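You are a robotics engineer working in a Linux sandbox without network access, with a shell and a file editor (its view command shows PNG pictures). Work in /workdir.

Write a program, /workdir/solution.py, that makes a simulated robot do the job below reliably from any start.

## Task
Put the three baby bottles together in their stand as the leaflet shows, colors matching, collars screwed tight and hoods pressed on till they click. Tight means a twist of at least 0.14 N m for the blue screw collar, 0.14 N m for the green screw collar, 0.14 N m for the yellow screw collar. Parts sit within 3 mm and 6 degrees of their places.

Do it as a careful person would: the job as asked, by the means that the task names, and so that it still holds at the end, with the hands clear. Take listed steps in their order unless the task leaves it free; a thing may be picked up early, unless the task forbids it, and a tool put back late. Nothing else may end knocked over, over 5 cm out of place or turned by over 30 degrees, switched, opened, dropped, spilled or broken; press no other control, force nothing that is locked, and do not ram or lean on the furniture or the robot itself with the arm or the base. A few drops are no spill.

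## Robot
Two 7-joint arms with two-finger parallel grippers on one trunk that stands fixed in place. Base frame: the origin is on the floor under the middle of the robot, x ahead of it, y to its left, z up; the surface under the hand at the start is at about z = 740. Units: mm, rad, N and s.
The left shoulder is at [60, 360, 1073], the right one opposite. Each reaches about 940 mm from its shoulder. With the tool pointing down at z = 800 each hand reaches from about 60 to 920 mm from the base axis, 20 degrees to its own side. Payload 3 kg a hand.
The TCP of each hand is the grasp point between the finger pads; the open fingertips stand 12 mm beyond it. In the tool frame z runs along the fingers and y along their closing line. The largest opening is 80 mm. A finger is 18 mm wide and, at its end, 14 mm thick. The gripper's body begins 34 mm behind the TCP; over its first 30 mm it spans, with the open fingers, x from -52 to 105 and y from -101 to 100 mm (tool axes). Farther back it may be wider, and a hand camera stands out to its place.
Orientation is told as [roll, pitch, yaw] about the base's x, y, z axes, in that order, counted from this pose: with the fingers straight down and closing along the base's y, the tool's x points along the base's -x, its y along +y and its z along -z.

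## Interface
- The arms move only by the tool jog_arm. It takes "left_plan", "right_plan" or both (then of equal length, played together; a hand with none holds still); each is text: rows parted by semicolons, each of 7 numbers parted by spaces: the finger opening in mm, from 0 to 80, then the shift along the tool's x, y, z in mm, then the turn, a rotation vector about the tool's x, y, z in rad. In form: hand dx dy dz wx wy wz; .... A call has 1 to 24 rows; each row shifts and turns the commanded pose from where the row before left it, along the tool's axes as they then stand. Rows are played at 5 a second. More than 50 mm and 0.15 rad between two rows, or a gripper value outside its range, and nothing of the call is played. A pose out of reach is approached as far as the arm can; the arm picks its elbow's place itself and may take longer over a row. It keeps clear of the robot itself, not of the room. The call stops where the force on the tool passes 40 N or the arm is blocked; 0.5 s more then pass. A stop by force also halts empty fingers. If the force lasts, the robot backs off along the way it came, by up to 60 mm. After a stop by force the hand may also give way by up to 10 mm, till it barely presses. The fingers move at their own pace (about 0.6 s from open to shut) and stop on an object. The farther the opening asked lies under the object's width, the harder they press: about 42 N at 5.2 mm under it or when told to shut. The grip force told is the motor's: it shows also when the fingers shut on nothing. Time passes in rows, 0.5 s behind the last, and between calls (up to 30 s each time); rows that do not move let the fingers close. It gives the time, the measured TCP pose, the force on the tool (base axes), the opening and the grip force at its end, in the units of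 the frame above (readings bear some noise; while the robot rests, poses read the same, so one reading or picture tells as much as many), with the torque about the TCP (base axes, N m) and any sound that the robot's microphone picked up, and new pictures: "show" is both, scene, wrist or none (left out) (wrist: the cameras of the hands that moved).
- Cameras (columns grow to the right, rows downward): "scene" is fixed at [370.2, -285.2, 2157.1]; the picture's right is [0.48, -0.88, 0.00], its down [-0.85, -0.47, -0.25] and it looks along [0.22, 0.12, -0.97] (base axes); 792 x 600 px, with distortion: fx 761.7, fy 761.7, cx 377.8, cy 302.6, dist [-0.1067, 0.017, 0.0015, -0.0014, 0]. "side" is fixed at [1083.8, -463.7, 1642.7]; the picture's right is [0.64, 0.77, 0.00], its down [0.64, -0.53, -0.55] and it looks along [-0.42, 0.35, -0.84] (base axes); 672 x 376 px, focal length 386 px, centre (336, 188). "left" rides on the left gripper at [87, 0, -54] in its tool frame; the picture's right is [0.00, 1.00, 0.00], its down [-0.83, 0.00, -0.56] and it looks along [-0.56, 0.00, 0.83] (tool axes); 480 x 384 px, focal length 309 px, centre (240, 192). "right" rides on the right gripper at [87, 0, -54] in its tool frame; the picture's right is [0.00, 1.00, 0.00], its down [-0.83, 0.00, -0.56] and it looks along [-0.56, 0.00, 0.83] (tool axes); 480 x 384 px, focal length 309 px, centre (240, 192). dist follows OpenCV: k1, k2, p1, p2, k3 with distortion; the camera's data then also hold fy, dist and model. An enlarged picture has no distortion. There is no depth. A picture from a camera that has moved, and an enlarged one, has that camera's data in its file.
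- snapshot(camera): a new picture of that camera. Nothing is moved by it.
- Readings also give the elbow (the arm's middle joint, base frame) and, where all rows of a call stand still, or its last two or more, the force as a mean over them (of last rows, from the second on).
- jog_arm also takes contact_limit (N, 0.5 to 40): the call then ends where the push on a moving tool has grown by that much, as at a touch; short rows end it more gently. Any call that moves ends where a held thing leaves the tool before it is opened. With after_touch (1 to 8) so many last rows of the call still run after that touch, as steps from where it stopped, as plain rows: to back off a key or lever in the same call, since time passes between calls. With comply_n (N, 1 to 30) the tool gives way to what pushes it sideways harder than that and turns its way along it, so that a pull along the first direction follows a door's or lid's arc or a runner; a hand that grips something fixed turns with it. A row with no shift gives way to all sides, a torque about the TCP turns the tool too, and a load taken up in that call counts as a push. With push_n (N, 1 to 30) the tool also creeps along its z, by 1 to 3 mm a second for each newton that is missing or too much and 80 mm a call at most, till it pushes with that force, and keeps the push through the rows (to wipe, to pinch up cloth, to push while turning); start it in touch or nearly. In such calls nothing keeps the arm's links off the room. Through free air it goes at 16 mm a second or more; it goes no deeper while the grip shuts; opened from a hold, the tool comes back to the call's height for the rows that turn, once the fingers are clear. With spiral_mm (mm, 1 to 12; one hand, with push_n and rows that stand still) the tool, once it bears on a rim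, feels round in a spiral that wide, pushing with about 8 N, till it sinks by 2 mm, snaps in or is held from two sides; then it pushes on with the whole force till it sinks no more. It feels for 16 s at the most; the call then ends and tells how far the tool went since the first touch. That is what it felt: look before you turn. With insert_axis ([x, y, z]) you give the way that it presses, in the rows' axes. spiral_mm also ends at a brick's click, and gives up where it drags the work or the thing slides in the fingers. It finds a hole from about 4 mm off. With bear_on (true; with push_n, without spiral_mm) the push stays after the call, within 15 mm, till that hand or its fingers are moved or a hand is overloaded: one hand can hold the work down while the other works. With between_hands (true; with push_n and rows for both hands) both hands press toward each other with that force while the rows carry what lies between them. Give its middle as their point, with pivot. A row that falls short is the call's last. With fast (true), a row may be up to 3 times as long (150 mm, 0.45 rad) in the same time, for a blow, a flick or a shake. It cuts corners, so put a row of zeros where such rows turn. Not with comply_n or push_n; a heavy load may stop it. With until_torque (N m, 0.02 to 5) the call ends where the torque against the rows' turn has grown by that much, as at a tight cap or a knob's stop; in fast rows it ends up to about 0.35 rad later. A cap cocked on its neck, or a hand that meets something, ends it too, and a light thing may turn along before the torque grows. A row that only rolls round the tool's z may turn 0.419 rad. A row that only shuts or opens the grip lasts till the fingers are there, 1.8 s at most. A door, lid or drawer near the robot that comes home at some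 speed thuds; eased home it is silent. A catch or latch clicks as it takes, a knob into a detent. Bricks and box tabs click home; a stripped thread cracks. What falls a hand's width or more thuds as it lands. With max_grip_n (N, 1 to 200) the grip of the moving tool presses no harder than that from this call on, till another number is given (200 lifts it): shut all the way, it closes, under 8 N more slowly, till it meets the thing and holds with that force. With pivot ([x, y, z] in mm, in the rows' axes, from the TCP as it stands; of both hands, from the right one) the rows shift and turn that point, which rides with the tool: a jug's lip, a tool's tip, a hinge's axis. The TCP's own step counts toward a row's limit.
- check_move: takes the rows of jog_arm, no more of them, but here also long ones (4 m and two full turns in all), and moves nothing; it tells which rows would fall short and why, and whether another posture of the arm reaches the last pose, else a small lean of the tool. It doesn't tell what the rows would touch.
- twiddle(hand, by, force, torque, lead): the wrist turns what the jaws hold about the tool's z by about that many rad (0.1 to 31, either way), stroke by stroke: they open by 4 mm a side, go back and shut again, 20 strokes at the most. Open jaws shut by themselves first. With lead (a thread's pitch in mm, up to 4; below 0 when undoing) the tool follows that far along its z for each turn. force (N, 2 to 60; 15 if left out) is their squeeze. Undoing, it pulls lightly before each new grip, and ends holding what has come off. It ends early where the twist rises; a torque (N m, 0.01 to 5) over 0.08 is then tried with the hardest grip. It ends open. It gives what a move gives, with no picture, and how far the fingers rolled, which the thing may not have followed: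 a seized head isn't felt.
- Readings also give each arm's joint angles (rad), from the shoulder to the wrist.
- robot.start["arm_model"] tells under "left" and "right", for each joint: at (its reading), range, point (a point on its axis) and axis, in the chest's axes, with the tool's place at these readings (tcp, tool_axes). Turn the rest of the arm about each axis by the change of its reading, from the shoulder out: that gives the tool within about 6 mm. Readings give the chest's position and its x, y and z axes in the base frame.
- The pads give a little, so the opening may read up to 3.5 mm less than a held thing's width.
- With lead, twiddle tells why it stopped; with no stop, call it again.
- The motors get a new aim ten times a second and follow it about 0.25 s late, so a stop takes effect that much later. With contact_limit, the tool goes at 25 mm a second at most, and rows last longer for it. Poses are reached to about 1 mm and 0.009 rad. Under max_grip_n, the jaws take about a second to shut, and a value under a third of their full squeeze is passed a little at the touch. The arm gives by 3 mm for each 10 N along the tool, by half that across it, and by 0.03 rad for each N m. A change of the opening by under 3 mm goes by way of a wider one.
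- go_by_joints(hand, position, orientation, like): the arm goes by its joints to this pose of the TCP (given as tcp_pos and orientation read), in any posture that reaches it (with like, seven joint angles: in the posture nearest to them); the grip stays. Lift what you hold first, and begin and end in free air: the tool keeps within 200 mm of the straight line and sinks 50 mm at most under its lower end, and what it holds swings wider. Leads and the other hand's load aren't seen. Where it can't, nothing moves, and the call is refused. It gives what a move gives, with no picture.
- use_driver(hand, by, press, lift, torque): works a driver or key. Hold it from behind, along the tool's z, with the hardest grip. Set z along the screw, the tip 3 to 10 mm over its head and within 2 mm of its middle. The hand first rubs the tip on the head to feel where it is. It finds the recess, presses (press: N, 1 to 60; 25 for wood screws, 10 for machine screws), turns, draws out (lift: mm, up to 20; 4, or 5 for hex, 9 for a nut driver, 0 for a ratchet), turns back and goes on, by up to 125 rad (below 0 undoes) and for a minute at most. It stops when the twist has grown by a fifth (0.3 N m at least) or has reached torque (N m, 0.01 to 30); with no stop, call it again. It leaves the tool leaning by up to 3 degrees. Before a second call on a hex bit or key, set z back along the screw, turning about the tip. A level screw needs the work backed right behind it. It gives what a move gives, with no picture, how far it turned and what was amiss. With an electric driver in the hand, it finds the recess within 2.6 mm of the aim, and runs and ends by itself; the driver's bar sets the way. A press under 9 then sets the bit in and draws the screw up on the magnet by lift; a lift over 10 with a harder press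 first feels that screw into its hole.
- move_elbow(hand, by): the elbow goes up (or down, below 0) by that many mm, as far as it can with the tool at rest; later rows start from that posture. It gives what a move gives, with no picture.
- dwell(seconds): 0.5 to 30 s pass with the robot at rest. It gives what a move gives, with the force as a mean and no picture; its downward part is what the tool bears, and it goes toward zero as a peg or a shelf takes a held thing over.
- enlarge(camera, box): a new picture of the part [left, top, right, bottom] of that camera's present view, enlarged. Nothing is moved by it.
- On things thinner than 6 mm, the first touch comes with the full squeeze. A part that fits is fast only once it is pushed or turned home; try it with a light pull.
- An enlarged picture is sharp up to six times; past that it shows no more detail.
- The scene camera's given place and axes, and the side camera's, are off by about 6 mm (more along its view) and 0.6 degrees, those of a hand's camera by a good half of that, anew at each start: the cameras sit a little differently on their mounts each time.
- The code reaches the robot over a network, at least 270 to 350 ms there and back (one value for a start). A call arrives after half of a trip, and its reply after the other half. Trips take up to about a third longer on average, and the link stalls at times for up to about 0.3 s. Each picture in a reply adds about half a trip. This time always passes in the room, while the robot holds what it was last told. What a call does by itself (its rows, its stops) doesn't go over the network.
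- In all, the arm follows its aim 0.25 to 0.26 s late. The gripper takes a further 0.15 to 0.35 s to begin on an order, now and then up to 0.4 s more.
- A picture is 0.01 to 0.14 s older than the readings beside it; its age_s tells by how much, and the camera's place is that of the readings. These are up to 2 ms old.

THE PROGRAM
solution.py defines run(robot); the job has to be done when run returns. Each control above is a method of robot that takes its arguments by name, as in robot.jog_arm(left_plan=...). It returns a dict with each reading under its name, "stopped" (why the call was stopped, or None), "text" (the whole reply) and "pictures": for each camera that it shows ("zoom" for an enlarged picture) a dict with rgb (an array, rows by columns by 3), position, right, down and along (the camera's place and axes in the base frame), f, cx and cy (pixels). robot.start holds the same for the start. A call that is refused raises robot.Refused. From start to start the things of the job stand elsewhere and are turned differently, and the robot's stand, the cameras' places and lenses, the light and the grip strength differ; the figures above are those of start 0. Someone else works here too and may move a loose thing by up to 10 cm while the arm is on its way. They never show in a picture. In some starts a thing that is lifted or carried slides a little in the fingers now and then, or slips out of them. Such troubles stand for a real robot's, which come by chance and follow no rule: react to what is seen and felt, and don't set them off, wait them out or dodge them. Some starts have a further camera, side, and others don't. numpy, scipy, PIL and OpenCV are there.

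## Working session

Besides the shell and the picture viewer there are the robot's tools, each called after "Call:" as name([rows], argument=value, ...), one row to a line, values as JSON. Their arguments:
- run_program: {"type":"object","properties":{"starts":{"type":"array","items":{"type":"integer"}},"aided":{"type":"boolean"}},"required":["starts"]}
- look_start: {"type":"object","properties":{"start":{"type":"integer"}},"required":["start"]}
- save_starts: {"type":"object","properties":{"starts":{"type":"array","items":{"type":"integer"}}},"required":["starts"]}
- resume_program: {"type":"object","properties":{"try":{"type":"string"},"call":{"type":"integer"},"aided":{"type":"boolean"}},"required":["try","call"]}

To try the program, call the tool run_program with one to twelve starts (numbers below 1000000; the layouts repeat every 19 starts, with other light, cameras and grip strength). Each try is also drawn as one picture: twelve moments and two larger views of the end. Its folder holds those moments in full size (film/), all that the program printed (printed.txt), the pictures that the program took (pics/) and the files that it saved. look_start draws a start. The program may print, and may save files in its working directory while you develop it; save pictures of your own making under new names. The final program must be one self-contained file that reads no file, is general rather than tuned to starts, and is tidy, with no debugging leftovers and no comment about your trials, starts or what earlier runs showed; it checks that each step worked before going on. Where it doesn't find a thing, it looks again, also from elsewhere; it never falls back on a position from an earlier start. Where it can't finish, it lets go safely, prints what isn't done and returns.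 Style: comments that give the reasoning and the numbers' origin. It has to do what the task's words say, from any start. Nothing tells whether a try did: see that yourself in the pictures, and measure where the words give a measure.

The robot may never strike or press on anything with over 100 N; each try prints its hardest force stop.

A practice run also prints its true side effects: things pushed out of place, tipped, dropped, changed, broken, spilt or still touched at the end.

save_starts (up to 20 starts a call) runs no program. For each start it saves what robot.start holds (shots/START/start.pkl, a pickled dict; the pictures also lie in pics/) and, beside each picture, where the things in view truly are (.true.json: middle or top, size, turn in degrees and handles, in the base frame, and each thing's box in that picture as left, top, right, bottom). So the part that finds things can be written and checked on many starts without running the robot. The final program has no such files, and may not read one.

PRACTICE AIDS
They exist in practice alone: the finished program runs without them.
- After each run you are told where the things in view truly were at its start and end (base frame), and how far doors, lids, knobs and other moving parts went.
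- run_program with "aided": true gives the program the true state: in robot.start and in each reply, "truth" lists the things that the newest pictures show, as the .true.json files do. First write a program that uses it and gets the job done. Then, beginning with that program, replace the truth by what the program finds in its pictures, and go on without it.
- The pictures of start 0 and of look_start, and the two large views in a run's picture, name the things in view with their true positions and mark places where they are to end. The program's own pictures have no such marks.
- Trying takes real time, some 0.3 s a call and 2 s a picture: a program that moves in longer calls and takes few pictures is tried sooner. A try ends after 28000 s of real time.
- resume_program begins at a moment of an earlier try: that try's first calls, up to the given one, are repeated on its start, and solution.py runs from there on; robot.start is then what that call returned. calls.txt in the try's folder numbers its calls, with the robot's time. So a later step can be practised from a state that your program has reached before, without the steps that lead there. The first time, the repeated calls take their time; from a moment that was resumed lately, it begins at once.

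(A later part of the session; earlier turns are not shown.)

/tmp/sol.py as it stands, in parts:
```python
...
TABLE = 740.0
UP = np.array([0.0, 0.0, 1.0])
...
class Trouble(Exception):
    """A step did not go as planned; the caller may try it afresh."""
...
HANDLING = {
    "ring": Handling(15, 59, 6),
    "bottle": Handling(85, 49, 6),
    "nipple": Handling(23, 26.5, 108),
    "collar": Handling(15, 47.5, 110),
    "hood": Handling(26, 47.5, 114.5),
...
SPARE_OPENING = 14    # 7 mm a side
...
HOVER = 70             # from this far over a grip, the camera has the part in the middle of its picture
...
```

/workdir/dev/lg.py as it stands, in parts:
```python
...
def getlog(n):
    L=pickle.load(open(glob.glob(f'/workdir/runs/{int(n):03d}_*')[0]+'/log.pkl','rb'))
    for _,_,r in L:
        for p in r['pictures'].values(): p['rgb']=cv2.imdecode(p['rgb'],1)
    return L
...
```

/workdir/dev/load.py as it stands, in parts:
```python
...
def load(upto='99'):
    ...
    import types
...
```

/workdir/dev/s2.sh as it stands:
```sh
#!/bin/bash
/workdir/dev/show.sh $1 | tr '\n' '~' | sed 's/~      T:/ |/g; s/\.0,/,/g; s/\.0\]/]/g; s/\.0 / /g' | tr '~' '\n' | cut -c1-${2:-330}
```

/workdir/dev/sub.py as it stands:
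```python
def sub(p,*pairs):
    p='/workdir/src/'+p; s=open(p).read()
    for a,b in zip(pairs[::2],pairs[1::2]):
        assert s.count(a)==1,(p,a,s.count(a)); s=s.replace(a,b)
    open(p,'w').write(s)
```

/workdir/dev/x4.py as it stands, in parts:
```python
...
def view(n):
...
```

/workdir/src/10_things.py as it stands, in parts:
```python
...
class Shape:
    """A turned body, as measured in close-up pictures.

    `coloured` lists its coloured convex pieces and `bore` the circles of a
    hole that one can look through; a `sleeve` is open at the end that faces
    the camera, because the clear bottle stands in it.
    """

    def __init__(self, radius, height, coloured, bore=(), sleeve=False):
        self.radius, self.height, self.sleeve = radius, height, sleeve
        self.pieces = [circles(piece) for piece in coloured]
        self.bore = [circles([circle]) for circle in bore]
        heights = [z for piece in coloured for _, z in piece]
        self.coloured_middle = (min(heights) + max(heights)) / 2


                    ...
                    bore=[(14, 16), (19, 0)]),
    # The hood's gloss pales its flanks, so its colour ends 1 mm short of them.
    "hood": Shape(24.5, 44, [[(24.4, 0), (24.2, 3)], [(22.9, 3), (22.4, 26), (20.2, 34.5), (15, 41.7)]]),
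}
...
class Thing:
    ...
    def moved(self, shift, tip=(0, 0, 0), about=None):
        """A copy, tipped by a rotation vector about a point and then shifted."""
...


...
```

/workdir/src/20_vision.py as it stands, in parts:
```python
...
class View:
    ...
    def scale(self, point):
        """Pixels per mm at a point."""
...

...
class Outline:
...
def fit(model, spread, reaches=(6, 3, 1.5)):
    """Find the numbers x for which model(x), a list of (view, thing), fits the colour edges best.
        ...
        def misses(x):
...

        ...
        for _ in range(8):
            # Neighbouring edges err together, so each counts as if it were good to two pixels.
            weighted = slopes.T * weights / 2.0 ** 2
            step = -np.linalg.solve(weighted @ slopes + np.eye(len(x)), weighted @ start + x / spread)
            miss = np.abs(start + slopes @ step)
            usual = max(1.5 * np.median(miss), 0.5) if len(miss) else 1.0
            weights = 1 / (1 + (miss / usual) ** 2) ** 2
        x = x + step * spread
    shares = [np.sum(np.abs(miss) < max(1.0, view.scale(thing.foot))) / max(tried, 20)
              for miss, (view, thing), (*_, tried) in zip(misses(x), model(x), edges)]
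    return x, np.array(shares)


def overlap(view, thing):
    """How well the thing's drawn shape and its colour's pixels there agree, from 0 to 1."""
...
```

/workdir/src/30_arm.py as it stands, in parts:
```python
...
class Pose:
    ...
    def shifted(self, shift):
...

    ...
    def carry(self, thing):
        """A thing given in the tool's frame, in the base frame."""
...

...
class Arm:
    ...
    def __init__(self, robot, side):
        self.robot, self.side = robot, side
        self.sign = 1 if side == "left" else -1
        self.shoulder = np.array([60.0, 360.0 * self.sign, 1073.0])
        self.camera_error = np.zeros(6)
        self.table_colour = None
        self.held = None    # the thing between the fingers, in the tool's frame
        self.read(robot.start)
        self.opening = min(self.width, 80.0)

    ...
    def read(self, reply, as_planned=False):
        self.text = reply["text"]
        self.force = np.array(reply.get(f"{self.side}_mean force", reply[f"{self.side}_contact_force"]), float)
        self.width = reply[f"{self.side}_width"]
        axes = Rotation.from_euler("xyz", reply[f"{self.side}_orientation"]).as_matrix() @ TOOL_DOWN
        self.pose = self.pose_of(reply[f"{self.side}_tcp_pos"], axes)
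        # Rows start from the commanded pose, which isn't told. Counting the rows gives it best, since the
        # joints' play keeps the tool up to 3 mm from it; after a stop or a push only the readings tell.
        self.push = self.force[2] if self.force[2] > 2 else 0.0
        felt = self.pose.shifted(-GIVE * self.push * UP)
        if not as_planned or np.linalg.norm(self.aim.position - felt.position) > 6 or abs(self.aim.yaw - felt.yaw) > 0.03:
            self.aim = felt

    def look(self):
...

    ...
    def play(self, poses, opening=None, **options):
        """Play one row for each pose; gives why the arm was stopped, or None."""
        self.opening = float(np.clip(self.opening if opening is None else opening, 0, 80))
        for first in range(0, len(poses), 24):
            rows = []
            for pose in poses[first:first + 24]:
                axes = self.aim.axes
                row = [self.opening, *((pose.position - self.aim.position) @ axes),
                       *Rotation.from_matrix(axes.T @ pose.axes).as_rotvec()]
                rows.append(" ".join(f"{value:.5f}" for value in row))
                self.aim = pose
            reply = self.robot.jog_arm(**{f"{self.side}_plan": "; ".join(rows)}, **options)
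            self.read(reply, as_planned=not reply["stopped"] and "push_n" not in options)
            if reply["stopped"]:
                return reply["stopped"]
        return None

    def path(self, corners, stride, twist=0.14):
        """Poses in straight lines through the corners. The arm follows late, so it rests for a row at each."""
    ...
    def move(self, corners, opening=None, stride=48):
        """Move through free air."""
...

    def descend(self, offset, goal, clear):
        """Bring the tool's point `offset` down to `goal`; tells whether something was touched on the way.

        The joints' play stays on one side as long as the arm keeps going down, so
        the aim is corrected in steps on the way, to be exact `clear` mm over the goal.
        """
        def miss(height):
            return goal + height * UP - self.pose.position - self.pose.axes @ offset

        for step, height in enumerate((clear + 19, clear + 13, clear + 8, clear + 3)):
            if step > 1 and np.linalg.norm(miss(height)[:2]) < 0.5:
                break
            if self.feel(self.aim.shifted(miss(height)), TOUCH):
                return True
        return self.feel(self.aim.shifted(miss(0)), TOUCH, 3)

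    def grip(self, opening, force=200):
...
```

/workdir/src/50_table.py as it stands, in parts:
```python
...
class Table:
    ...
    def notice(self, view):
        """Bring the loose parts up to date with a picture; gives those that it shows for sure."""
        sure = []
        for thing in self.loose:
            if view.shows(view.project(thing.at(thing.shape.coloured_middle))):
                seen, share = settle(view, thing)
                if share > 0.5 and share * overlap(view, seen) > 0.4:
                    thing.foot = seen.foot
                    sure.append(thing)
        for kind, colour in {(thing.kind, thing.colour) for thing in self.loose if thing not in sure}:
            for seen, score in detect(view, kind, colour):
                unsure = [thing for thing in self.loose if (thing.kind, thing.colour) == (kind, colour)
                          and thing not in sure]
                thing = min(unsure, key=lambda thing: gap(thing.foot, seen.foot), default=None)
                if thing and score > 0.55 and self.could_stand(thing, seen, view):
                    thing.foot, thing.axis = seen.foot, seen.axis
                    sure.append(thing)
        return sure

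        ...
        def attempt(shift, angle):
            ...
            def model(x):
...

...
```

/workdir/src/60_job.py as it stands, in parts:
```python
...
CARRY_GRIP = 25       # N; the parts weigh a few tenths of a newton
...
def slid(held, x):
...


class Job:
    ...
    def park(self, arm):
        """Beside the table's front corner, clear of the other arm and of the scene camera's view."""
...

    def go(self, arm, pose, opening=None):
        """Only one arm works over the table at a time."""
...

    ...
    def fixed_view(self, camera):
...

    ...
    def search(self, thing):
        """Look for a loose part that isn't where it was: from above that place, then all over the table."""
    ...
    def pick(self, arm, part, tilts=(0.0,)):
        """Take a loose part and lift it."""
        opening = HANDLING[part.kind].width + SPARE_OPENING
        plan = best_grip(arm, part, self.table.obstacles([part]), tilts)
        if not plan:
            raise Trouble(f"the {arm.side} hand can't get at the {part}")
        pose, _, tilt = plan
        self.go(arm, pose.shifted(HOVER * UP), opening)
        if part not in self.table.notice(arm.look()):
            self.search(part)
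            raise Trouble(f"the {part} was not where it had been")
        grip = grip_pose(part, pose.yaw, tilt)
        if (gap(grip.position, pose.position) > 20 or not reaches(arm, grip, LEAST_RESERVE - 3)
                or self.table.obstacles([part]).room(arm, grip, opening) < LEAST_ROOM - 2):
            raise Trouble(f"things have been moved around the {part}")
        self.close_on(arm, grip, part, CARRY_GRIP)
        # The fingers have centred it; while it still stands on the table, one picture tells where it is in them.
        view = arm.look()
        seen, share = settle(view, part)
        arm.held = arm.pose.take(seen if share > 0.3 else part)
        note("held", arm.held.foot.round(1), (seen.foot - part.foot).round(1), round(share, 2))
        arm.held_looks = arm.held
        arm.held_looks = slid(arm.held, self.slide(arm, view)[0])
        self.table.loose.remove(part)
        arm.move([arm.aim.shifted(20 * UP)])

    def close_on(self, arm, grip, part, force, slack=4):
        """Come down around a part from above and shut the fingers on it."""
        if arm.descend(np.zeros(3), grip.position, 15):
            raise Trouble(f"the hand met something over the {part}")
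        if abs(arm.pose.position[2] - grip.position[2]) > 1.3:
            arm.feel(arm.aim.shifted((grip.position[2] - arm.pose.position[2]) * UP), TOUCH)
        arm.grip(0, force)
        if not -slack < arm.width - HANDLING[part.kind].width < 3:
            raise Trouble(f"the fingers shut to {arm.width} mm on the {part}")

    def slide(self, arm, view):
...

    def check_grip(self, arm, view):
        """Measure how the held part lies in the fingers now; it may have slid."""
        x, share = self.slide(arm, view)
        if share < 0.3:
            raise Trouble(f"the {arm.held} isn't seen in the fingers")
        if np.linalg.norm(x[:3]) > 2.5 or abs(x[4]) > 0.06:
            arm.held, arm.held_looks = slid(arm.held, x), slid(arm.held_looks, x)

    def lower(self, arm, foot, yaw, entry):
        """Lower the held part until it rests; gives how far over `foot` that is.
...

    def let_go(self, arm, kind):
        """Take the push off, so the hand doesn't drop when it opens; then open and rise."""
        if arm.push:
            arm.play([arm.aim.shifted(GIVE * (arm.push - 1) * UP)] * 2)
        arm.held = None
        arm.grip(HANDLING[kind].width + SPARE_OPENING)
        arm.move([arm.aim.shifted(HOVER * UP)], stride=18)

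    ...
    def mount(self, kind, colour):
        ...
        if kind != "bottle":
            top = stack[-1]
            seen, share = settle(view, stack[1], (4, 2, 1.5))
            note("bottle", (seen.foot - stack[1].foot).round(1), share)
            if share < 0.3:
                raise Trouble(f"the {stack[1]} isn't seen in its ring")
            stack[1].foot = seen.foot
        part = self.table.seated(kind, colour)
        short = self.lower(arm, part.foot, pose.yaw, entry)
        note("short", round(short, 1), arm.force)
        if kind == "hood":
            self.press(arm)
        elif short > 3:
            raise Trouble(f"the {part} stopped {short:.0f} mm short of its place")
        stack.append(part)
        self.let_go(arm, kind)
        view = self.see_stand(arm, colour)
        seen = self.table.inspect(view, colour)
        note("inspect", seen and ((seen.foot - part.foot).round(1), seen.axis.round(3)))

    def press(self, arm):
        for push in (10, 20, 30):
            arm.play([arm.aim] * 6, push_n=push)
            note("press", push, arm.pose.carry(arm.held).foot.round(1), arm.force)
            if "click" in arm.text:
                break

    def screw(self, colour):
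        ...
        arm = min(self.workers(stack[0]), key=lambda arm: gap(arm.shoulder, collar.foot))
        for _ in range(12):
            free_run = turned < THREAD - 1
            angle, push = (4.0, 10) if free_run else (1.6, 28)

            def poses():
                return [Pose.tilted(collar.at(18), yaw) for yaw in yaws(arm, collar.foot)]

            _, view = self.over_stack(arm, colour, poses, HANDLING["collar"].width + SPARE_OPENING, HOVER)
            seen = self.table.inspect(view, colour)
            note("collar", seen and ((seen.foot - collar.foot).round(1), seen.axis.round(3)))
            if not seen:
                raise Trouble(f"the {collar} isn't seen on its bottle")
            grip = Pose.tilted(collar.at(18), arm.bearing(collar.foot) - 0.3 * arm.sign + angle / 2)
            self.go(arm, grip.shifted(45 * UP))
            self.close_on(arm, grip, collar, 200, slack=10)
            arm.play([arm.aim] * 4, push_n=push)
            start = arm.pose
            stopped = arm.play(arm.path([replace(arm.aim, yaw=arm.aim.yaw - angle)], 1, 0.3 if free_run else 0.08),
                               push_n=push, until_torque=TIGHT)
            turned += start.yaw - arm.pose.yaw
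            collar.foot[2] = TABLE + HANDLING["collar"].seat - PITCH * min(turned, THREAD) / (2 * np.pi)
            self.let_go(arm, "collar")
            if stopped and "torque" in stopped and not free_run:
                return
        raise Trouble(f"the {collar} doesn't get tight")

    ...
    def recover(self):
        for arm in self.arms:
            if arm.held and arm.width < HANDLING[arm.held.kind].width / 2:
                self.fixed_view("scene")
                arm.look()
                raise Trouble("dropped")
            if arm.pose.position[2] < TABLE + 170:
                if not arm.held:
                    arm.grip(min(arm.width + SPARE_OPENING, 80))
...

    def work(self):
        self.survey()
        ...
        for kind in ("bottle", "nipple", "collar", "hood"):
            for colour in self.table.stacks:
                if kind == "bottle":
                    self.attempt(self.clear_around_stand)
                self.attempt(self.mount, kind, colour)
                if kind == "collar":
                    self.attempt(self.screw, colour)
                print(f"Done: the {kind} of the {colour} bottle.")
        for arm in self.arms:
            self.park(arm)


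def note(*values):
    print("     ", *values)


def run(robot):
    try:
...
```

View /workdir/dev/sheet.png

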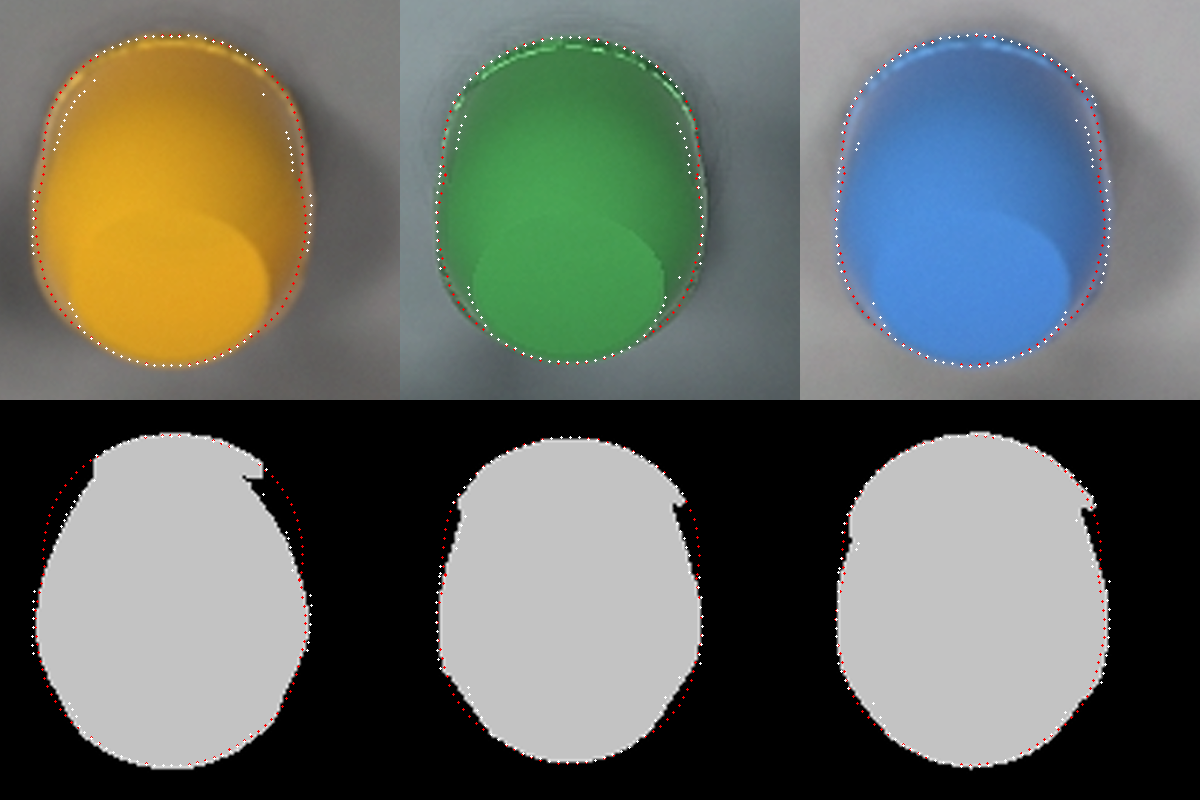

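```bash
cd /workdir/dev; cat > x2.py <<'EOF'
from sub import sub
sub('10_things.py',
'''    the camera, because the clear bottle stands in it.
    """

    def __init__(self, radius, height, coloured, bore=(), sleeve=False):
        self.radius, self.height, self.sleeve = radius, height, sleeve
''','''    the camera, because the clear bottle stands in it. `crisp` is the share of
    its outline that shows as an edge of its colour.
    """

    def __init__(self, radius, height, coloured, bore=(), sleeve=False, crisp=1.0):
        self.radius, self.height, self.sleeve, self.crisp = radius, height, sleeve, crisp
''',
'''    # The hood's gloss pales its flanks, so its colour ends 1 mm short of them.
    "hood": Shape(24.5, 44, [[(24.4, 0), (24.2, 3)], [(22.9, 3), (22.4, 26), (20.2, 34.5), (15, 41.7)]]),''',
'''    # The hood's gloss pales its flanks, so its colour fades out, or ends 1 mm short of them.
    "hood": Shape(24.5, 44, [[(24.4, 0), (24.2, 3)], [(22.9, 3), (22.4, 26), (20.2, 34.5), (15, 41.7)]], crisp=0.75),''')
sub('20_vision.py',
'''    shares = [np.sum(np.abs(miss) < max(1.0, view.scale(thing.foot))) / max(tried, 20)
              for miss, (view, thing), (*_, tried) in zip(misses(x), model(x), edges)]
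    return x, np.array(shares)''',
'''    shares = [np.sum(np.abs(miss) < max(1.0, view.scale(thing.foot))) / max(tried * thing.shape.crisp, 20)
              for miss, (view, thing), (*_, tried) in zip(misses(x), model(x), edges)]
    return x, np.minimum(shares, 1)''')
sub('50_table.py',
'''                if share > 0.5 and share * overlap(view, seen) > 0.4:''',
'''                if share * overlap(view, seen) > 0.35:''')
sub('30_arm.py',
'''        self.text = reply["text"]
''','''        self.heard += [line for line in reply["text"].splitlines() if line.startswith("heard")]
''',
'''        self.held = None    # the thing between the fingers, in the tool's frame
''','''        self.held = None    # the thing between the fingers, in the tool's frame
        self.heard = []
''',
'''            reply = self.robot.jog_arm(**{f"{self.side}_plan": "; ".join(rows)}, **options)
''','''            try:
                reply = self.robot.jog_arm(**{f"{self.side}_plan": "; ".join(rows)}, **options)
            except self.robot.Refused as refusal:
                self.aim = self.pose
                raise Trouble(f"the {self.side} arm refused a move: {refusal}")
''',
'''    def descend(self, offset, goal, clear):''','''    def roll(self, yaw):
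        """Turn an upright hand on the spot, which the robot allows to go three times as fast."""
        if self.play(self.path([replace(self.aim, yaw=yaw)], 1, 0.4)):
            raise Trouble(f"the {self.side} hand was stopped as it turned")

    def descend(self, offset, goal, clear, exact=0.6):''',
'''        for step, height in enumerate((clear + 19, clear + 13, clear + 8, clear + 3)):
            if step > 1 and np.linalg.norm(miss(height)[:2]) < 0.5:
                break
''','''        for step, height in enumerate((clear + 14, clear + 8, clear + 3)):
            if step > 0 and np.linalg.norm(miss(height)[:2]) < exact:
                break
''')
sub('60_job.py',
'''        self.close_on(arm, grip, part, CARRY_GRIP)
''','''        self.close_on(arm, grip, part, CARRY_GRIP)
''',
'''    def close_on(self, arm, grip, part, force, slack=4):
        """Come down around a part from above and shut the fingers on it."""
        if arm.descend(np.zeros(3), grip.position, 15):''','''    def close_on(self, arm, grip, part, force, exact=1.5):
        """Come down around a part from above and shut the fingers on it."""
        if arm.descend(np.zeros(3), grip.position, 6, exact):''',
'''if not -slack < arm.width''','''if not -4 < arm.width''',
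'''        x, share = self.slide(arm, view)
        if share < 0.3:
            raise Trouble(f"the {arm.held} isn't seen in the fingers")
        if np.linalg.norm(x[:3]) > 2.5 or abs(x[4]) > 0.06:
            arm.held, arm.held_looks = slid(arm.held, x), slid(arm.held_looks, x)
''','''        if arm.width < HANDLING[arm.held.kind].width / 4:
            raise Trouble(f"the {arm.held} has slipped out")
        x, share = self.slide(arm, view)
        if share < 0.3:
            raise Trouble(f"the {arm.held} isn't seen in the fingers")
        # One camera can hardly tell a slight swing from a shift along its view. The part's weight draws it
        # straight down, so that is taken to have happened unless the picture clearly shows more.
        down = UP @ arm.pose.axes
        sunk, shares = fit(lambda x: [(view, arm.pose.carry(arm.held_looks.moved(x[0] * down)))], [8], (10, 5, 2.5, 1.5))
        note("sunk", sunk.round(1), shares.round(2))
        if shares[0] > share - 0.12:
            x = np.r_[sunk[0] * down, 0, 0]
        arm.held, arm.held_looks = slid(arm.held, x), slid(arm.held_looks, x)
''',
'''    def let_go(self, arm, kind):''','''    def let_go(self, arm, kind, rise=HOVER):''',
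'''        arm.move([arm.aim.shifted(HOVER * UP)], stride=18)''','''        arm.move([arm.aim.shifted(rise * UP)], stride=18)''',
'''        short = self.lower(arm, part.foot, pose.yaw, entry)
        note("short", round(short, 1), arm.force)
        if kind == "hood":
            self.press(arm)
        elif short > 3:
            raise Trouble(f"the {part} stopped {short:.0f} mm short of its place")
''','''        arm.heard.clear()
        short = self.lower(arm, part.foot, pose.yaw, entry)
        note("short", round(short, 1), arm.force)
        if 3.5 < short < entry + 3:
            arm.play([arm.aim] * 3, push_n=6, spiral_mm=3)
            short = arm.pose.carry(arm.held).foot[2] - part.foot[2]
            note("spiral", round(short, 1), arm.force)
        if short > 3.5:
            raise Trouble(f"the {part} stopped {short:.0f} mm short of its place")
        if kind == "hood":
            self.press(arm)
''',
'''        for push in (10, 20, 30):
            arm.play([arm.aim] * 6, push_n=push)
            note("press", push, arm.pose.carry(arm.held).foot.round(1), arm.force)
            if "click" in arm.text:
                break
''','''        """Press a hood home, and harder as long as it hasn't been heard to snap on."""
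        for push in (8, 16, 28):
            arm.play([arm.aim] * 5, push_n=push)
            note("press", push, arm.pose.carry(arm.held).foot.round(1), arm.force, arm.heard)
            if any("snap" in sound or "click" in sound for sound in arm.heard):
                return
        raise Trouble("the hood doesn't click")
''',
'''HANDLING["collar"].width + SPARE_OPENING, HOVER)''','''HANDLING["collar"].width + SPARE_OPENING, 28)''',
'''            self.go(arm, grip.shifted(45 * UP))
            self.close_on(arm, grip, collar, 200, slack=10)
''','''            arm.roll(grip.yaw)
            self.close_on(arm, grip, collar, 200, 0.7)
''',
'''            self.let_go(arm, "collar")
            if stopped and "torque" in stopped and not free_run:
                return
''','''            self.let_go(arm, "collar", 28)
            if stopped and "torque" in stopped and not free_run:
                return
            arm.roll(look.yaw)
''',
'''            _, view = self.over_stack''','''            look, view = self.over_stack''',
'''            if arm.held and arm.width < HANDLING[arm.held.kind].width / 2:
                self.fixed_view("scene")
                arm.look()
                raise Trouble("dropped")
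''','''            if arm.held and arm.width < HANDLING[arm.held.kind].width / 4:
                part = replace(arm.pose.carry(arm.held), axis=UP)
                part.foot[2] = TABLE
                arm.held = None
                self.park(arm)
                self.fixed_view("scene")
                self.table.loose.append(part)
                self.search(part)
''',
'''            for colour in self.table.stacks:
                if kind == "bottle":
                    self.attempt(self.clear_around_stand)
                self.attempt(self.mount, kind, colour)
                if kind == "collar":
                    self.attempt(self.screw, colour)
                print(f"Done: the {kind} of the {colour} bottle.")
''','''            for colour in self.table.stacks:
                if colour in self.done:
                    continue
                try:
                    if kind == "bottle":
                        self.attempt(self.clear_around_stand)
                    self.attempt(self.mount, kind, colour)
                    if kind == "collar":
                        self.attempt(self.screw, colour)
                    note(f"Done: the {kind} of the {colour} bottle.")
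                except Trouble as trouble:
                    print(f"Not done: {colour} {kind}: {trouble}")
                    self.done.append(colour)
                    if any(arm.held for arm in self.arms):
                        raise
''')
EOF
python3 x2.py
cat > hook.py <<'EOF'


# ---------------- dev hook (never in the final program)
import pickle as _pk, time as _tm, traceback as _tb, sys as _sys, builtins as _bi
_F=open('full.txt','w'); _N=[0]
def _w(*a): _bi.print(*a,file=_F,flush=True)
def note(*a): _w('     ',*a)
def print(*a): _w(*a); _bi.print(f'#{_N[0]}',*a)
def _nm(n): return n.replace('baby ','').replace('screw ','').replace('bottle h','h').replace('bottle n','n')
class _Spy:
    def __init__(s, robot):
        s.r=robot; s.start=robot.start; s.Refused=robot.Refused; s.log=[s.pack('start',{},robot.start)]; s.n=0; s.seen=[]; s.last=robot.start; s.tr(robot.start,False)
    def pack(s,name,kw,r):
        r=dict(r); r['pictures']={c:{**p,'rgb':cv2.imencode('.png',p['rgb'])[1]} for c,p in r.get('pictures',{}).items()}
        return name,kw,r
    def tr(s,r,pr=True):
        out=[]; free=list(range(len(s.seen))); T=r.get('truth') or []
        pairs=sorted((np.abs(s.seen[i][1]-[*t['centre'],t['tilt']]).max(),k,i) for k,t in enumerate(T) for i in free if s.seen[i][0]==t['name'])
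        done=set()
        for d,k,i in pairs:
            if k in done or i not in free: continue
            t=T[k]
            if 'nipple' in t['name'] and d>5 and sum('nipple' in x[0] for x in s.seen)<3: continue
            done.add(k); free.remove(i); v=np.array([*t['centre'],t['tilt']])
            if d>1.5:
                txt=f"{_nm(t['name'])} {[int(c) for c in t['centre']]} t{t['tilt']:.0f}"+(f" y{t['yaw']:.0f}" if 'stand' in t['name'] else '')
                out.append(txt)
                if d>9 and pr and all(np.linalg.norm(v[:3]-s.last[h+'_tcp_pos'])>(110 if 'stand' in t['name'] else 55) for h in ('left','right')): print('EVENT',[int(c) for c in s.seen[i][1]],'->',txt)
                s.seen[i][1]=v
        for k,t in enumerate(T):
            if k not in done: s.seen.append([t['name'],np.array([*t['centre'],t['tilt']])])
        if out and pr: _w('   T:',' | '.join(out))
    def __getattr__(s,name):
        def call(**kw):
            r=getattr(s.r,name)(**kw); s.n+=1; _N[0]=s.n; s.log.append(s.pack(name,kw,r))
            if 'left_tcp_pos' in r: s.last=r
            if name=='jog_arm':
                for h in ('left','right'):
                    if h+'_plan' not in kw: continue
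                    extra=[l for l in r['text'].split('\n') if not l.startswith(('left_','right_','chest','clock','left joints allow','right joints allow')) and l!=r['stopped']]
                    o={k:v for k,v in kw.items() if 'plan' not in k}
                    _w(f"#{s.n} t={r['clock']} {_sys._getframe(2).f_code.co_name}/{_sys._getframe(3).f_code.co_name} {h[0]} n={kw[h+'_plan'].count(';')+1} {o or ''} p={r[h+'_tcp_pos']} o={r[h+'_orientation']} F={r[h+'_contact_force']} Tz={r[h+'_torque'][2]} w={r[h+'_width']}",extra or '',('STOP '+r['stopped'][:210]) if r['stopped'] else '')
            else: _w(f"#{s.n} {name} {kw}", r['text'][:200] if name=='check_move' else '')
            s.tr(r)
            return r
        return call
_run=run
def run(robot):
    spy=_Spy(robot); t0=_tm.process_time(); w0=_tm.time()
    try: _run(spy)
    except Exception: print(_tb.format_exc()[-900:])
    finally:
        _pk.dump(spy.log,open('log.pkl','wb')); print('cpu',round(_tm.process_time()-t0),'wall',round(_tm.time()-w0))
EOF
cat > v.sh <<'EOF'
#!/bin/bash
# v.sh RUN_START from to [width]: compact view of full.txt between call numbers, e.g. v.sh 19_4 10 50
d=/workdir/runs/$(printf %03d $((10#${1%_*})))_start${1#*_}
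awk -v a=${2:-0} -v b=${3:-99999} '/^#/{n=substr($1,2)+0} n>=a&&n<=b' $d/full.txt | sed "s/ snapshot {'camera': '\(.\)[a-z]*'}/ pic \1/; s/{'contact_limit': \([0-9]*\)}/cl\1/; s/'//g; s/, /,/g; s/stopped in row \([0-9]*\) ([a-z]* hand): the/r\1/; s/; the commanded pose.*//; s/ on the tool changed by as much as was asked//; s/ \+$//; s/  */ /g; s/ t=[0-9.]*//; s/max_grip_n/g/" | tr '\n' '~' | sed 's/~ T:/ |/g' | tr '~' '\n' | cut -c1-${4:-220}
EOF
python3 - <<'EOF'
s=open('/workdir/dev/lg.py').read()
s=s.replace("""    L=pickle.load(open(glob.glob(f'/workdir/runs/{int(n):03d}_*')[0]+'/log.pkl','rb'))""","""    a,_,b=str(n).partition('_'); L=pickle.load(open(glob.glob(f'/workdir/runs/{int(a):03d}_start{b or "*"}')[0]+'/log.pkl','rb'))""")
open('/workdir/dev/lg.py','w').write(s)
EOF
./build.sh
```

```text
1543 solution.py
```

Call:
run_program(starts=[0,1,2,3,4,5,6,7], aided=true)

```text
start 0: the program ran to its end; ended at 928 s after 446 calls; force stops 0; side effects: none; picture: runs/019_start0/film.png
truly, at the start (base frame, mm): baby bottle stand middle [819.0, 38.0, 754.0], turned -87.0 degrees; blue baby bottle middle [684.0, 11.0, 794.0], turned 75.0 degrees; bottle nipple middle [771.0, 361.0, 761.0], turned 119.0 degrees; green baby bottle middle [649.0, -361.0, 794.0], turned 85.0 degrees; bottle nipple middle [617.0, -72.0, 761.0], turned -179.0 degrees; yellow baby bottle middle [846.0, -256.0, 794.0], turned 40.0 degrees; bottle nipple middle [715.0, -59.0, 761.0], turned -53.0 degrees; blue screw collar middle [845.0, -378.0, 748.0], turned 158.0 degrees; blue bottle hood middle [698.0, 362.0, 762.0], turned 64.0 degrees; green screw collar middle [610.0, -2.0, 748.0], turned 77.0 degrees; green bottle hood middle [849.0, -460.0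, 762.0], turned -156.0 degrees; yellow screw collar middle [740.0, -291.0, 748.0], turned 5.0 degrees; yellow bottle hood middle [709.0, 195.0, 762.0], turned 107.0 degrees
truly, at the end (base frame, mm): baby bottle stand middle [781.0, 37.0, 754.0], turned -93.0 degrees; blue baby bottle middle [786.0, 113.0, 800.0], turned 72.0 degrees; bottle nipple middle [786.0, 112.0, 869.0], turned 90.0 degrees; green baby bottle middle [781.0, 37.0, 800.0], turned 74.0 degrees; bottle nipple middle [782.0, 37.0, 869.0], turned -177.0 degrees; yellow baby bottle middle [778.0, -39.0, 800.0], turned 78.0 degrees; bottle nipple middle [778.0, -38.0, 869.0], turned -66.0 degrees; blue screw collar middle [786.0, 113.0, 852.0], turned -137.0 degrees; blue bottle hood middle [786.0, 113.0, 877.0], turned 27.0 degrees; green screw collar middle [781.0, 37.0, 852.0], turned 51.0 degrees; green bottle hood middle [569.0, -86.0, 763.0], turned 72.0 degrees; yellow screw collar middle [778.0, -39.0, 852.0], turned 32.0 degrees; yellow bottle hood middle [709.0, 195.0, 762.0], turned 107.0 degrees; leaflet middle [1033.0, 8.0, 873.0], turned -88.0 degrees
#109 Trouble: the left arm fell short of its goal.
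#173 EVENT [677, -126, 761, 0] -> nipple [663, -77, 761] t0
#174 Trouble: things have been moved around the nipple.
#445 EVENT [847, -460, 783, 1] -> green hood [569, -88, 763] t102
#445 Trouble: the right arm was stopped in row 16 (right hand): the held thing left the tool; the commanded pose is now the measured one.
#446 Traceback (most recent call last):
  File "solution.py", line 1540, in run
    try: _run(spy)
         ~~~~^^^^^
  File "solution.py", line 1488, in run
    Job(robot).work()
    ~~~~~~~~~~~~~~~^^
  File "solution.py", line 1469, in work
    self.attempt(self.mount, kind, colour)
    ~~~~~~~~~~~~^^^^^^^^^^^^^^^^^^^^^^^^^^
  File "solution.py", line 1438, in attempt
    return step(*arguments)
  File "solution.py", line 1353, in mount
    arm = self.fetch(kind, colour)
  File "solution.py", line 1330, in fetch
    self.set_aside(min(parts, key=lambda part: gap(part.foot, workers[0].shoulder)), workers)
                   ~~~^^^^^^^^^^^^^^^^^^^^^^^^^^^^^^^^^^^^^^^^^^^^^^^^^^^^^^^^^^^^^
ValueError: min() iterable argument is empty

#446 cpu 35 wall 1269

start 1: the program ran to its end; ended at 770 s after 369 calls; force stops 0; side effects: none; picture: runs/019_start1/film.png
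truly, at the start (base frame, mm): baby bottle stand middle [698.0, -123.0, 754.0], turned -89.0 degrees; blue baby bottle middle [588.0, -111.0, 794.0], turned -167.0 degrees; bottle nipple middle [601.0, 41.0, 761.0], turned 58.0 degrees; green baby bottle middle [811.0, -176.0, 794.0], turned -81.0 degrees; bottle nipple middle [778.0, -32.0, 761.0], turned -165.0 degrees; yellow baby bottle middle [734.0, -469.0, 794.0], turned 36.0 degrees; bottle nipple middle [611.0, -188.0, 761.0], turned 147.0 degrees; blue screw collar middle [593.0, -353.0, 748.0], turned 143.0 degrees; blue bottle hood middle [650.0, 347.0, 762.0], turned -50.0 degrees; green screw collar middle [811.0, 196.0, 748.0], turned 15.0 degrees; green bottle hood middle [581.0, -268.0, 762.0], turned 172.0 degrees; yellow screw collar middle [784.0, -351.0, 748.0], turned 96.0 degrees; yellow bottle hood middle [561.0, 162.0, 762.0], turned -49.0 degrees
truly, at the end (base frame, mm): baby bottle stand middle [700.0, -122.0, 754.0], turned -89.0 degrees; blue baby bottle middle [745.0, -16.0, 781.0], turned 63.0 degrees; bottle nipple middle [700.0, -122.0, 869.0], turned 5.0 degrees; green baby bottle middle [699.0, -122.0, 800.0], turned -58.0 degrees; bottle nipple middle [760.0, 57.0, 761.0], turned -159.0 degrees; yellow baby bottle middle [701.0, -198.0, 800.0], turned 92.0 degrees; bottle nipple middle [702.0, -197.0, 869.0], turned 141.0 degrees; blue screw collar middle [593.0, -353.0, 748.0], turned 143.0 degrees; blue bottle hood middle [650.0, 347.0, 762.0], turned -50.0 degrees; green screw collar middle [699.0, -122.0, 852.0], turned 23.0 degrees; green bottle hood middle [699.0, -122.0, 877.0], turned -159.0 degrees; yellow screw collar middle [701.0, -198.0, 852.0], turned 133.0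 degrees; yellow bottle hood middle [701.0, -198.0, 877.0], turned -58.0 degrees
#61 EVENT [588, -110, 814, 0] -> blue bottle [742, -17, 781] t120
#61 Trouble: the right arm was stopped in row 9 (right hand): the held thing left the tool; the commanded pose is now the measured one.
#99 Not done: blue bottle: the blue bottle is nowhere to be seen
#347 Trouble: the yellow hood was not where it had been.
#369 cpu 45 wall 1038

start 2: the program ran to its end; ended at 218 s after 78 calls; force stops 0; side effects: bb bottle blue is still touched; picture: runs/019_start2/film.png
truly, at the start (base frame, mm): baby bottle stand middle [755.0, -34.0, 754.0], turned -94.0 degrees; blue baby bottle middle [760.0, 300.0, 794.0], turned -9.0 degrees; bottle nipple middle [685.0, 404.0, 761.0], turned -3.0 degrees; green baby bottle middle [813.0, -238.0, 794.0], turned -145.0 degrees; bottle nipple middle [601.0, 93.0, 761.0], turned -111.0 degrees; yellow baby bottle middle [759.0, -332.0, 794.0], turned -1.0 degrees; bottle nipple middle [854.0, -25.0, 761.0], turned -45.0 degrees; blue screw collar middle [659.0, -310.0, 748.0], turned -39.0 degrees; blue bottle hood middle [677.0, 313.0, 762.0], turned 156.0 degrees; green screw collar middle [614.0, 205.0, 748.0], turned -106.0 degrees; green bottle hood middle [619.0, -190.0, 762.0], turned -68.0 degrees; yellow screw collar middle [614.0, -83.0, 748.0], turned 81.0 degrees; yellow bottle hood middle [841.0, 171.0, 762.0], turned -7.0 degrees
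truly, at the end (base frame, mm): baby bottle stand middle [755.0, -34.0, 754.0], turned -94.0 degrees; blue baby bottle middle [755.0, 64.0, 880.0], turned -31.0 degrees; bottle nipple middle [685.0, 404.0, 761.0], turned -3.0 degrees; green baby bottle middle [813.0, -238.0, 794.0], turned -145.0 degrees; bottle nipple middle [601.0, 93.0, 761.0], turned -111.0 degrees; yellow baby bottle middle [759.0, -332.0, 794.0], turned -1.0 degrees; bottle nipple middle [635.0, 1.0, 761.0], turned 127.0 degrees; blue screw collar middle [659.0, -310.0, 748.0], turned -39.0 degrees; blue bottle hood middle [677.0, 313.0, 762.0], turned 156.0 degrees; green screw collar middle [614.0, 205.0, 748.0], turned -106.0 degrees; green bottle hood middle [619.0, -190.0, 762.0], turned -68.0 degrees; yellow screw collar middle [614.0, -83.0, 748.0], turned 81.0 degrees; yellow bottle hood middle [841.0, 171.0, 762.0], turned -7.0 degrees; leaflet middle [1072.0, -68.0, 873.0], turned -78.0 degrees
#71 Trouble: the left arm fell short of its goal.
#73 Trouble: the left arm fell short of its goal.
#75 Trouble: the left arm fell short of its goal.
#77 Trouble: the left arm fell short of its goal.
#78 Not done: blue bottle: gave up
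#78 Not finished: gave up.
#78 cpu 53 wall 318

start 3: the program ran to its end; ended at 906 s after 456 calls; force stops 0; side effects: none; picture: runs/019_start3/film.png
truly, at the start (base frame, mm): baby bottle stand middle [707.0, -40.0, 754.0], turned -103.0 degrees; blue baby bottle middle [603.0, 140.0, 794.0], turned -56.0 degrees; bottle nipple middle [606.0, 322.0, 761.0], turned 21.0 degrees; green baby bottle middle [859.0, -379.0, 794.0], turned 58.0 degrees; bottle nipple middle [558.0, -255.0, 761.0], turned 164.0 degrees; yellow baby bottle middle [767.0, -239.0, 794.0], turned 143.0 degrees; bottle nipple middle [571.0, 32.0, 761.0], turned -174.0 degrees; blue screw collar middle [611.0, -490.0, 748.0], turned -70.0 degrees; blue bottle hood middle [718.0, 136.0, 762.0], turned 144.0 degrees; green screw collar middle [857.0, 211.0, 748.0], turned -177.0 degrees; green bottle hood middle [631.0, -349.0, 762.0], turned -10.0 degrees; yellow screw collar middle [587.0, -117.0, 748.0], turned -138.0 degrees; yellow bottle hood middle [745.0, 259.0, 762.0], turned -76.0 degrees; leaflet middle [938.0, -76.0, 873.0], turned -85.0 degrees
truly, at the end (base frame, mm): baby bottle stand middle [711.0, -41.0, 754.0], turned -104.0 degrees; blue baby bottle middle [729.0, 33.0, 800.0], turned -70.0 degrees; bottle nipple middle [711.0, -41.0, 869.0], turned -15.0 degrees; green baby bottle middle [711.0, -41.0, 800.0], turned 94.0 degrees; bottle nipple middle [693.0, -115.0, 869.0], turned 172.0 degrees; yellow baby bottle middle [693.0, -114.0, 800.0], turned 163.0 degrees; bottle nipple middle [730.0, 32.0, 869.0], turned 168.0 degrees; blue screw collar middle [729.0, 33.0, 852.0], turned -28.0 degrees; blue bottle hood middle [729.0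, 33.0, 877.0], turned 137.0 degrees; green screw collar middle [711.0, -41.0, 852.0], turned -167.0 degrees; green bottle hood middle [711.0, -41.0, 877.0], turned 15.0 degrees; yellow screw collar middle [693.0, -114.0, 852.0], turned -136.0 degrees; yellow bottle hood middle [693.0, -114.0, 877.0], turned -100.0 degrees
#456 cpu 33 wall 1248

start 4: the program ran to its end; ended at 934 s after 440 calls; force stops 0; side effects: none; picture: runs/019_start4/film.png
truly, at the start (base frame, mm): baby bottle stand middle [747.0, -113.0, 754.0], turned -102.0 degrees; blue baby bottle middle [581.0, -158.0, 794.0], turned 122.0 degrees; bottle nipple middle [820.0, 51.0, 761.0], turned -91.0 degrees; green baby bottle middle [561.0, -338.0, 794.0], turned 91.0 degrees; bottle nipple middle [608.0, -406.0, 761.0], turned -88.0 degrees; yellow baby bottle middle [767.0, -561.0, 794.0], turned -106.0 degrees; bottle nipple middle [768.0, -331.0, 761.0], turned 116.0 degrees; blue screw collar middle [741.0, -398.0, 748.0], turned 86.0 degrees; blue bottle hood middle [577.0, 253.0, 762.0], turned 101.0 degrees; green screw collar middle [696.0, 175.0, 748.0], turned -161.0 degrees; green bottle hood middle [637.0, -554.0, 762.0], turned -147.0 degrees; yellow screw collar middle [582.0, -248.0, 748.0], turned 47.0 degrees; yellow bottle hood middle [684.0, 62.0, 762.0], turned 147.0 degrees
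truly, at the end (base frame, mm): baby bottle stand middle [747.0, -111.0, 754.0], turned -103.0 degrees; blue baby bottle middle [764.0, -38.0, 800.0], turned 120.0 degrees; bottle nipple middle [730.0, -186.0, 869.0], turned -73.0 degrees; green baby bottle middle [747.0, -111.0, 800.0], turned 117.0 degrees; bottle nipple middle [765.0, -38.0, 869.0], turned -60.0 degrees; yellow baby bottle middle [731.0, -185.0, 800.0], turned -58.0 degrees; bottle nipple middle [748.0, -111.0, 869.0], turned 109.0 degrees; blue screw collar middle [764.0, -38.0, 852.0], turned 122.0 degrees; blue bottle hood middle [764.0, -38.0, 877.0], turned 76.0 degrees; green screw collar middle [747.0, -111.0, 852.0], turned 139.0 degrees; green bottle hood middle [747.0, -111.0, 877.0], turned -99.0 degrees; yellow screw collar middle [731.0, -185.0, 852.0], turned 75.0 degrees; yellow bottle hood middle [731.0, -185.0, 877.0], turned 180.0 degrees
#212 EVENT [696, 175, 748, 0] -> green collar [782, 219, 748] t0
#214 Trouble: the fingers shut to 0.0 mm on the green collar.
#218 Trouble: things have been moved around the green collar.
#440 cpu 30 wall 1420

start 5: the program ran to its end; ended at 336 s after 144 calls; force stops 0; side effects: bb bottle yellow is still touched; picture: runs/019_start5/film.png
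truly, at the start (base frame, mm): baby bottle stand middle [815.0, -128.0, 754.0], turned 95.0 degrees; blue baby bottle middle [689.0, 171.0, 794.0], turned 19.0 degrees; bottle nipple middle [685.0, 242.0, 761.0], turned 58.0 degrees; green baby bottle middle [704.0, -55.0, 794.0], turned -110.0 degrees; bottle nipple middle [587.0, 23.0, 761.0], turned -38.0 degrees; yellow baby bottle middle [699.0, -382.0, 794.0], turned -122.0 degrees; bottle nipple middle [599.0, 224.0, 761.0], turned -148.0 degrees; blue screw collar middle [630.0, -275.0, 748.0], turned 148.0 degrees; blue bottle hood middle [730.0, 77.0, 762.0], turned -174.0 degrees; green screw collar middle [812.0, 172.0, 748.0], turned 90.0 degrees; green bottle hood middle [709.0, -494.0, 762.0], turned 99.0 degrees; yellow screw collar middle [644.0, -148.0, 748.0], turned -106.0 degrees; yellow bottle hood middle [701.0, 392.0, 762.0], turned 81.0 degrees
truly, at the end (base frame, mm): baby bottle stand middle [794.0, -137.0, 754.0], turned 95.0 degrees; blue baby bottle middle [801.0, -212.0, 800.0], turned -13.0 degrees; bottle nipple middle [685.0, 242.0, 761.0], turned 58.0 degrees; green baby bottle middle [793.0, -137.0, 800.0], turned -75.0 degrees; bottle nipple middle [587.0, 23.0, 761.0], turned -38.0 degrees; yellow baby bottle middle [663.0, -141.0, 998.0], turned -121.0 degrees; bottle nipple middle [599.0, 224.0, 761.0], turned -148.0 degrees; blue screw collar middle [630.0, -275.0, 748.0], turned 148.0 degrees; blue bottle hood middle [730.0, 77.0, 762.0], turned -174.0 degrees; green screw collar middle [812.0, 172.0, 748.0], turned 90.0 degrees; green bottle hood middle [709.0, -494.0, 762.0], turned 99.0 degrees; yellow screw collar middle [644.0, -148.0, 748.0], turned -106.0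 degrees; yellow bottle hood middle [701.0, 392.0, 762.0], turned 81.0 degrees; leaflet middle [985.0, -120.0, 873.0], turned -89.0 degrees
#108 Trouble: the stand keeps moving.
#120 Trouble: the stand keeps moving.
#132 Trouble: the stand keeps moving.
#144 Trouble: the stand keeps moving.
#144 Not done: yellow bottle: gave up
#144 Not finished: gave up.
#144 cpu 39 wall 558

start 6: the program ran to its end; ended at 560 s after 280 calls; force stops 0; side effects: none; picture: runs/019_start6/film.png
truly, at the start (base frame, mm): baby bottle stand middle [791.0, -87.0, 754.0], turned 40.0 degrees; blue baby bottle middle [818.0, 79.0, 794.0], turned -77.0 degrees; bottle nipple middle [713.0, -244.0, 761.0], turned -127.0 degrees; green baby bottle middle [836.0, -382.0, 794.0], turned 177.0 degrees; bottle nipple middle [757.0, -413.0, 761.0], turned 174.0 degrees; yellow baby bottle middle [747.0, -339.0, 794.0], turned -71.0 degrees; bottle nipple middle [609.0, -238.0, 761.0], turned 135.0 degrees; blue screw collar middle [926.0, -485.0, 748.0], turned 58.0 degrees; blue bottle hood middle [642.0, 169.0, 762.0], turned 67.0 degrees; green screw collar middle [625.0, 37.0, 748.0], turned 97.0 degrees; green bottle hood middle [743.0, -495.0, 762.0], turned 69.0 degrees; yellow screw collar middle [580.0, -486.0, 748.0], turned 98.0 degrees; yellow bottle hood middle [706.0, 295.0, 762.0], turned -58.0 degrees
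truly, at the end (base frame, mm): baby bottle stand middle [706.0, -100.0, 754.0], turned 40.0 degrees; blue baby bottle middle [648.0, -149.0, 800.0], turned -98.0 degrees; bottle nipple middle [707.0, -99.0, 869.0], turned -108.0 degrees; green baby bottle middle [706.0, -100.0, 800.0], turned 174.0 degrees; bottle nipple middle [757.0, -413.0, 761.0], turned 174.0 degrees; yellow baby bottle middle [747.0, -336.0, 794.0], turned -68.0 degrees; bottle nipple middle [649.0, -148.0, 869.0], turned 133.0 degrees; blue screw collar middle [926.0, -485.0, 748.0], turned 58.0 degrees; blue bottle hood middle [642.0, 169.0, 762.0], turned 67.0 degrees; green screw collar middle [706.0, -100.0, 852.0], turned 62.0 degrees; green bottle hood middle [706.0, -100.0, 877.0], turned 85.0 degrees; yellow screw collar middle [580.0, -486.0, 748.0], turned 98.0 degrees; yellow bottle hood middle [706.0, 295.0, 762.0], turned -58.0 degrees
#47 EVENT [791, -87, 754, 0] -> bottle stand [705, -100, 754] t0 y40
#48 Trouble: the stand was not where it had been.
#106 Trouble: the right arm was stopped in row 6 (right hand): the arm was blocked (forearm on something outside); the commanded pose is now the measured one.
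#113 Trouble: the right arm was stopped in row 2 (right hand): the arm was blocked (forearm on something outside); the commanded pose is now the measured one.
#120 Trouble: the right arm was stopped in row 2 (right hand): the arm was blocked (forearm on something outside); the commanded pose is now the measured one.
#126 Trouble: the right arm was stopped in row 6 (right hand): the arm was blocked (forearm on something outside); the commanded pose is now the measured one.
#128 Not done: yellow bottle: gave up
#171 Trouble: the right arm was stopped in row 2 (right hand): the arm was blocked (forearm on something outside); the commanded pose is now the measured one.
#177 Trouble: the right arm was stopped in row 7 (right hand): the arm was blocked (forearm on something outside); the commanded pose is now the measured one.
#184 Trouble: the right arm was stopped in row 3 (right hand): the arm was blocked (forearm on something outside); the commanded pose is now the measured one.
#190 Trouble: the right arm was stopped in row 6 (right hand): the arm was blocked (forearm on something outside); the commanded pose is now the measured one.
#192 Not done: blue collar: gave up
#280 cpu 37 wall 707

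start 7: the program ran to its end; ended at 211 s after 100 calls; force stops 0; side effects: bb bottle yellow is still touched; picture: runs/019_start7/film.png
truly, at the start (base frame, mm): baby bottle stand middle [726.0, -170.0, 754.0], turned -94.0 degrees; blue baby bottle middle [893.0, 163.0, 794.0], turned -121.0 degrees; bottle nipple middle [831.0, -179.0, 761.0], turned -107.0 degrees; green baby bottle middle [643.0, -420.0, 794.0], turned 10.0 degrees; bottle nipple middle [843.0, -291.0, 761.0], turned 90.0 degrees; yellow baby bottle middle [732.0, -346.0, 794.0], turned 153.0 degrees; bottle nipple middle [650.0, 39.0, 761.0], turned -36.0 degrees; blue screw collar middle [686.0, -524.0, 748.0], turned -166.0 degrees; blue bottle hood middle [696.0, 120.0, 762.0], turned -22.0 degrees; green screw collar middle [760.0, 20.0, 748.0], turned -6.0 degrees; green bottle hood middle [797.0, -496.0, 762.0], turned 88.0 degrees; yellow screw collar middle [827.0, -379.0, 748.0], turned -88.0 degrees; yellow bottle hood middle [711.0, 256.0, 762.0], turned 91.0 degrees
truly, at the end (base frame, mm): baby bottle stand middle [726.0, -170.0, 754.0], turned -94.0 degrees; blue baby bottle middle [893.0, 163.0, 794.0], turned -121.0 degrees; bottle nipple middle [814.0, -210.0, 761.0], turned -99.0 degrees; green baby bottle middle [643.0, -420.0, 794.0], turned 10.0 degrees; bottle nipple middle [843.0, -291.0, 761.0], turned 90.0 degrees; yellow baby bottle middle [596.0, -168.0, 995.0], turned 151.0 degrees; bottle nipple middle [650.0, 39.0, 761.0], turned -36.0 degrees; blue screw collar middle [686.0, -524.0, 748.0], turned -166.0 degrees; blue bottle hood middle [696.0, 120.0, 762.0], turned -22.0 degrees; green screw collar middle [760.0,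 20.0, 748.0], turned -6.0 degrees; green bottle hood middle [797.0, -496.0, 762.0], turned 88.0 degrees; yellow screw collar middle [827.0, -379.0, 748.0], turned -88.0 degrees; yellow bottle hood middle [711.0, 256.0, 762.0], turned 91.0 degrees
#64 Trouble: the stand keeps moving.
#76 Trouble: the stand keeps moving.
#88 Trouble: the stand keeps moving.
#100 Trouble: the stand keeps moving.
#100 Not done: yellow bottle: gave up
#100 Not finished: gave up.
#100 cpu 27 wall 369
```

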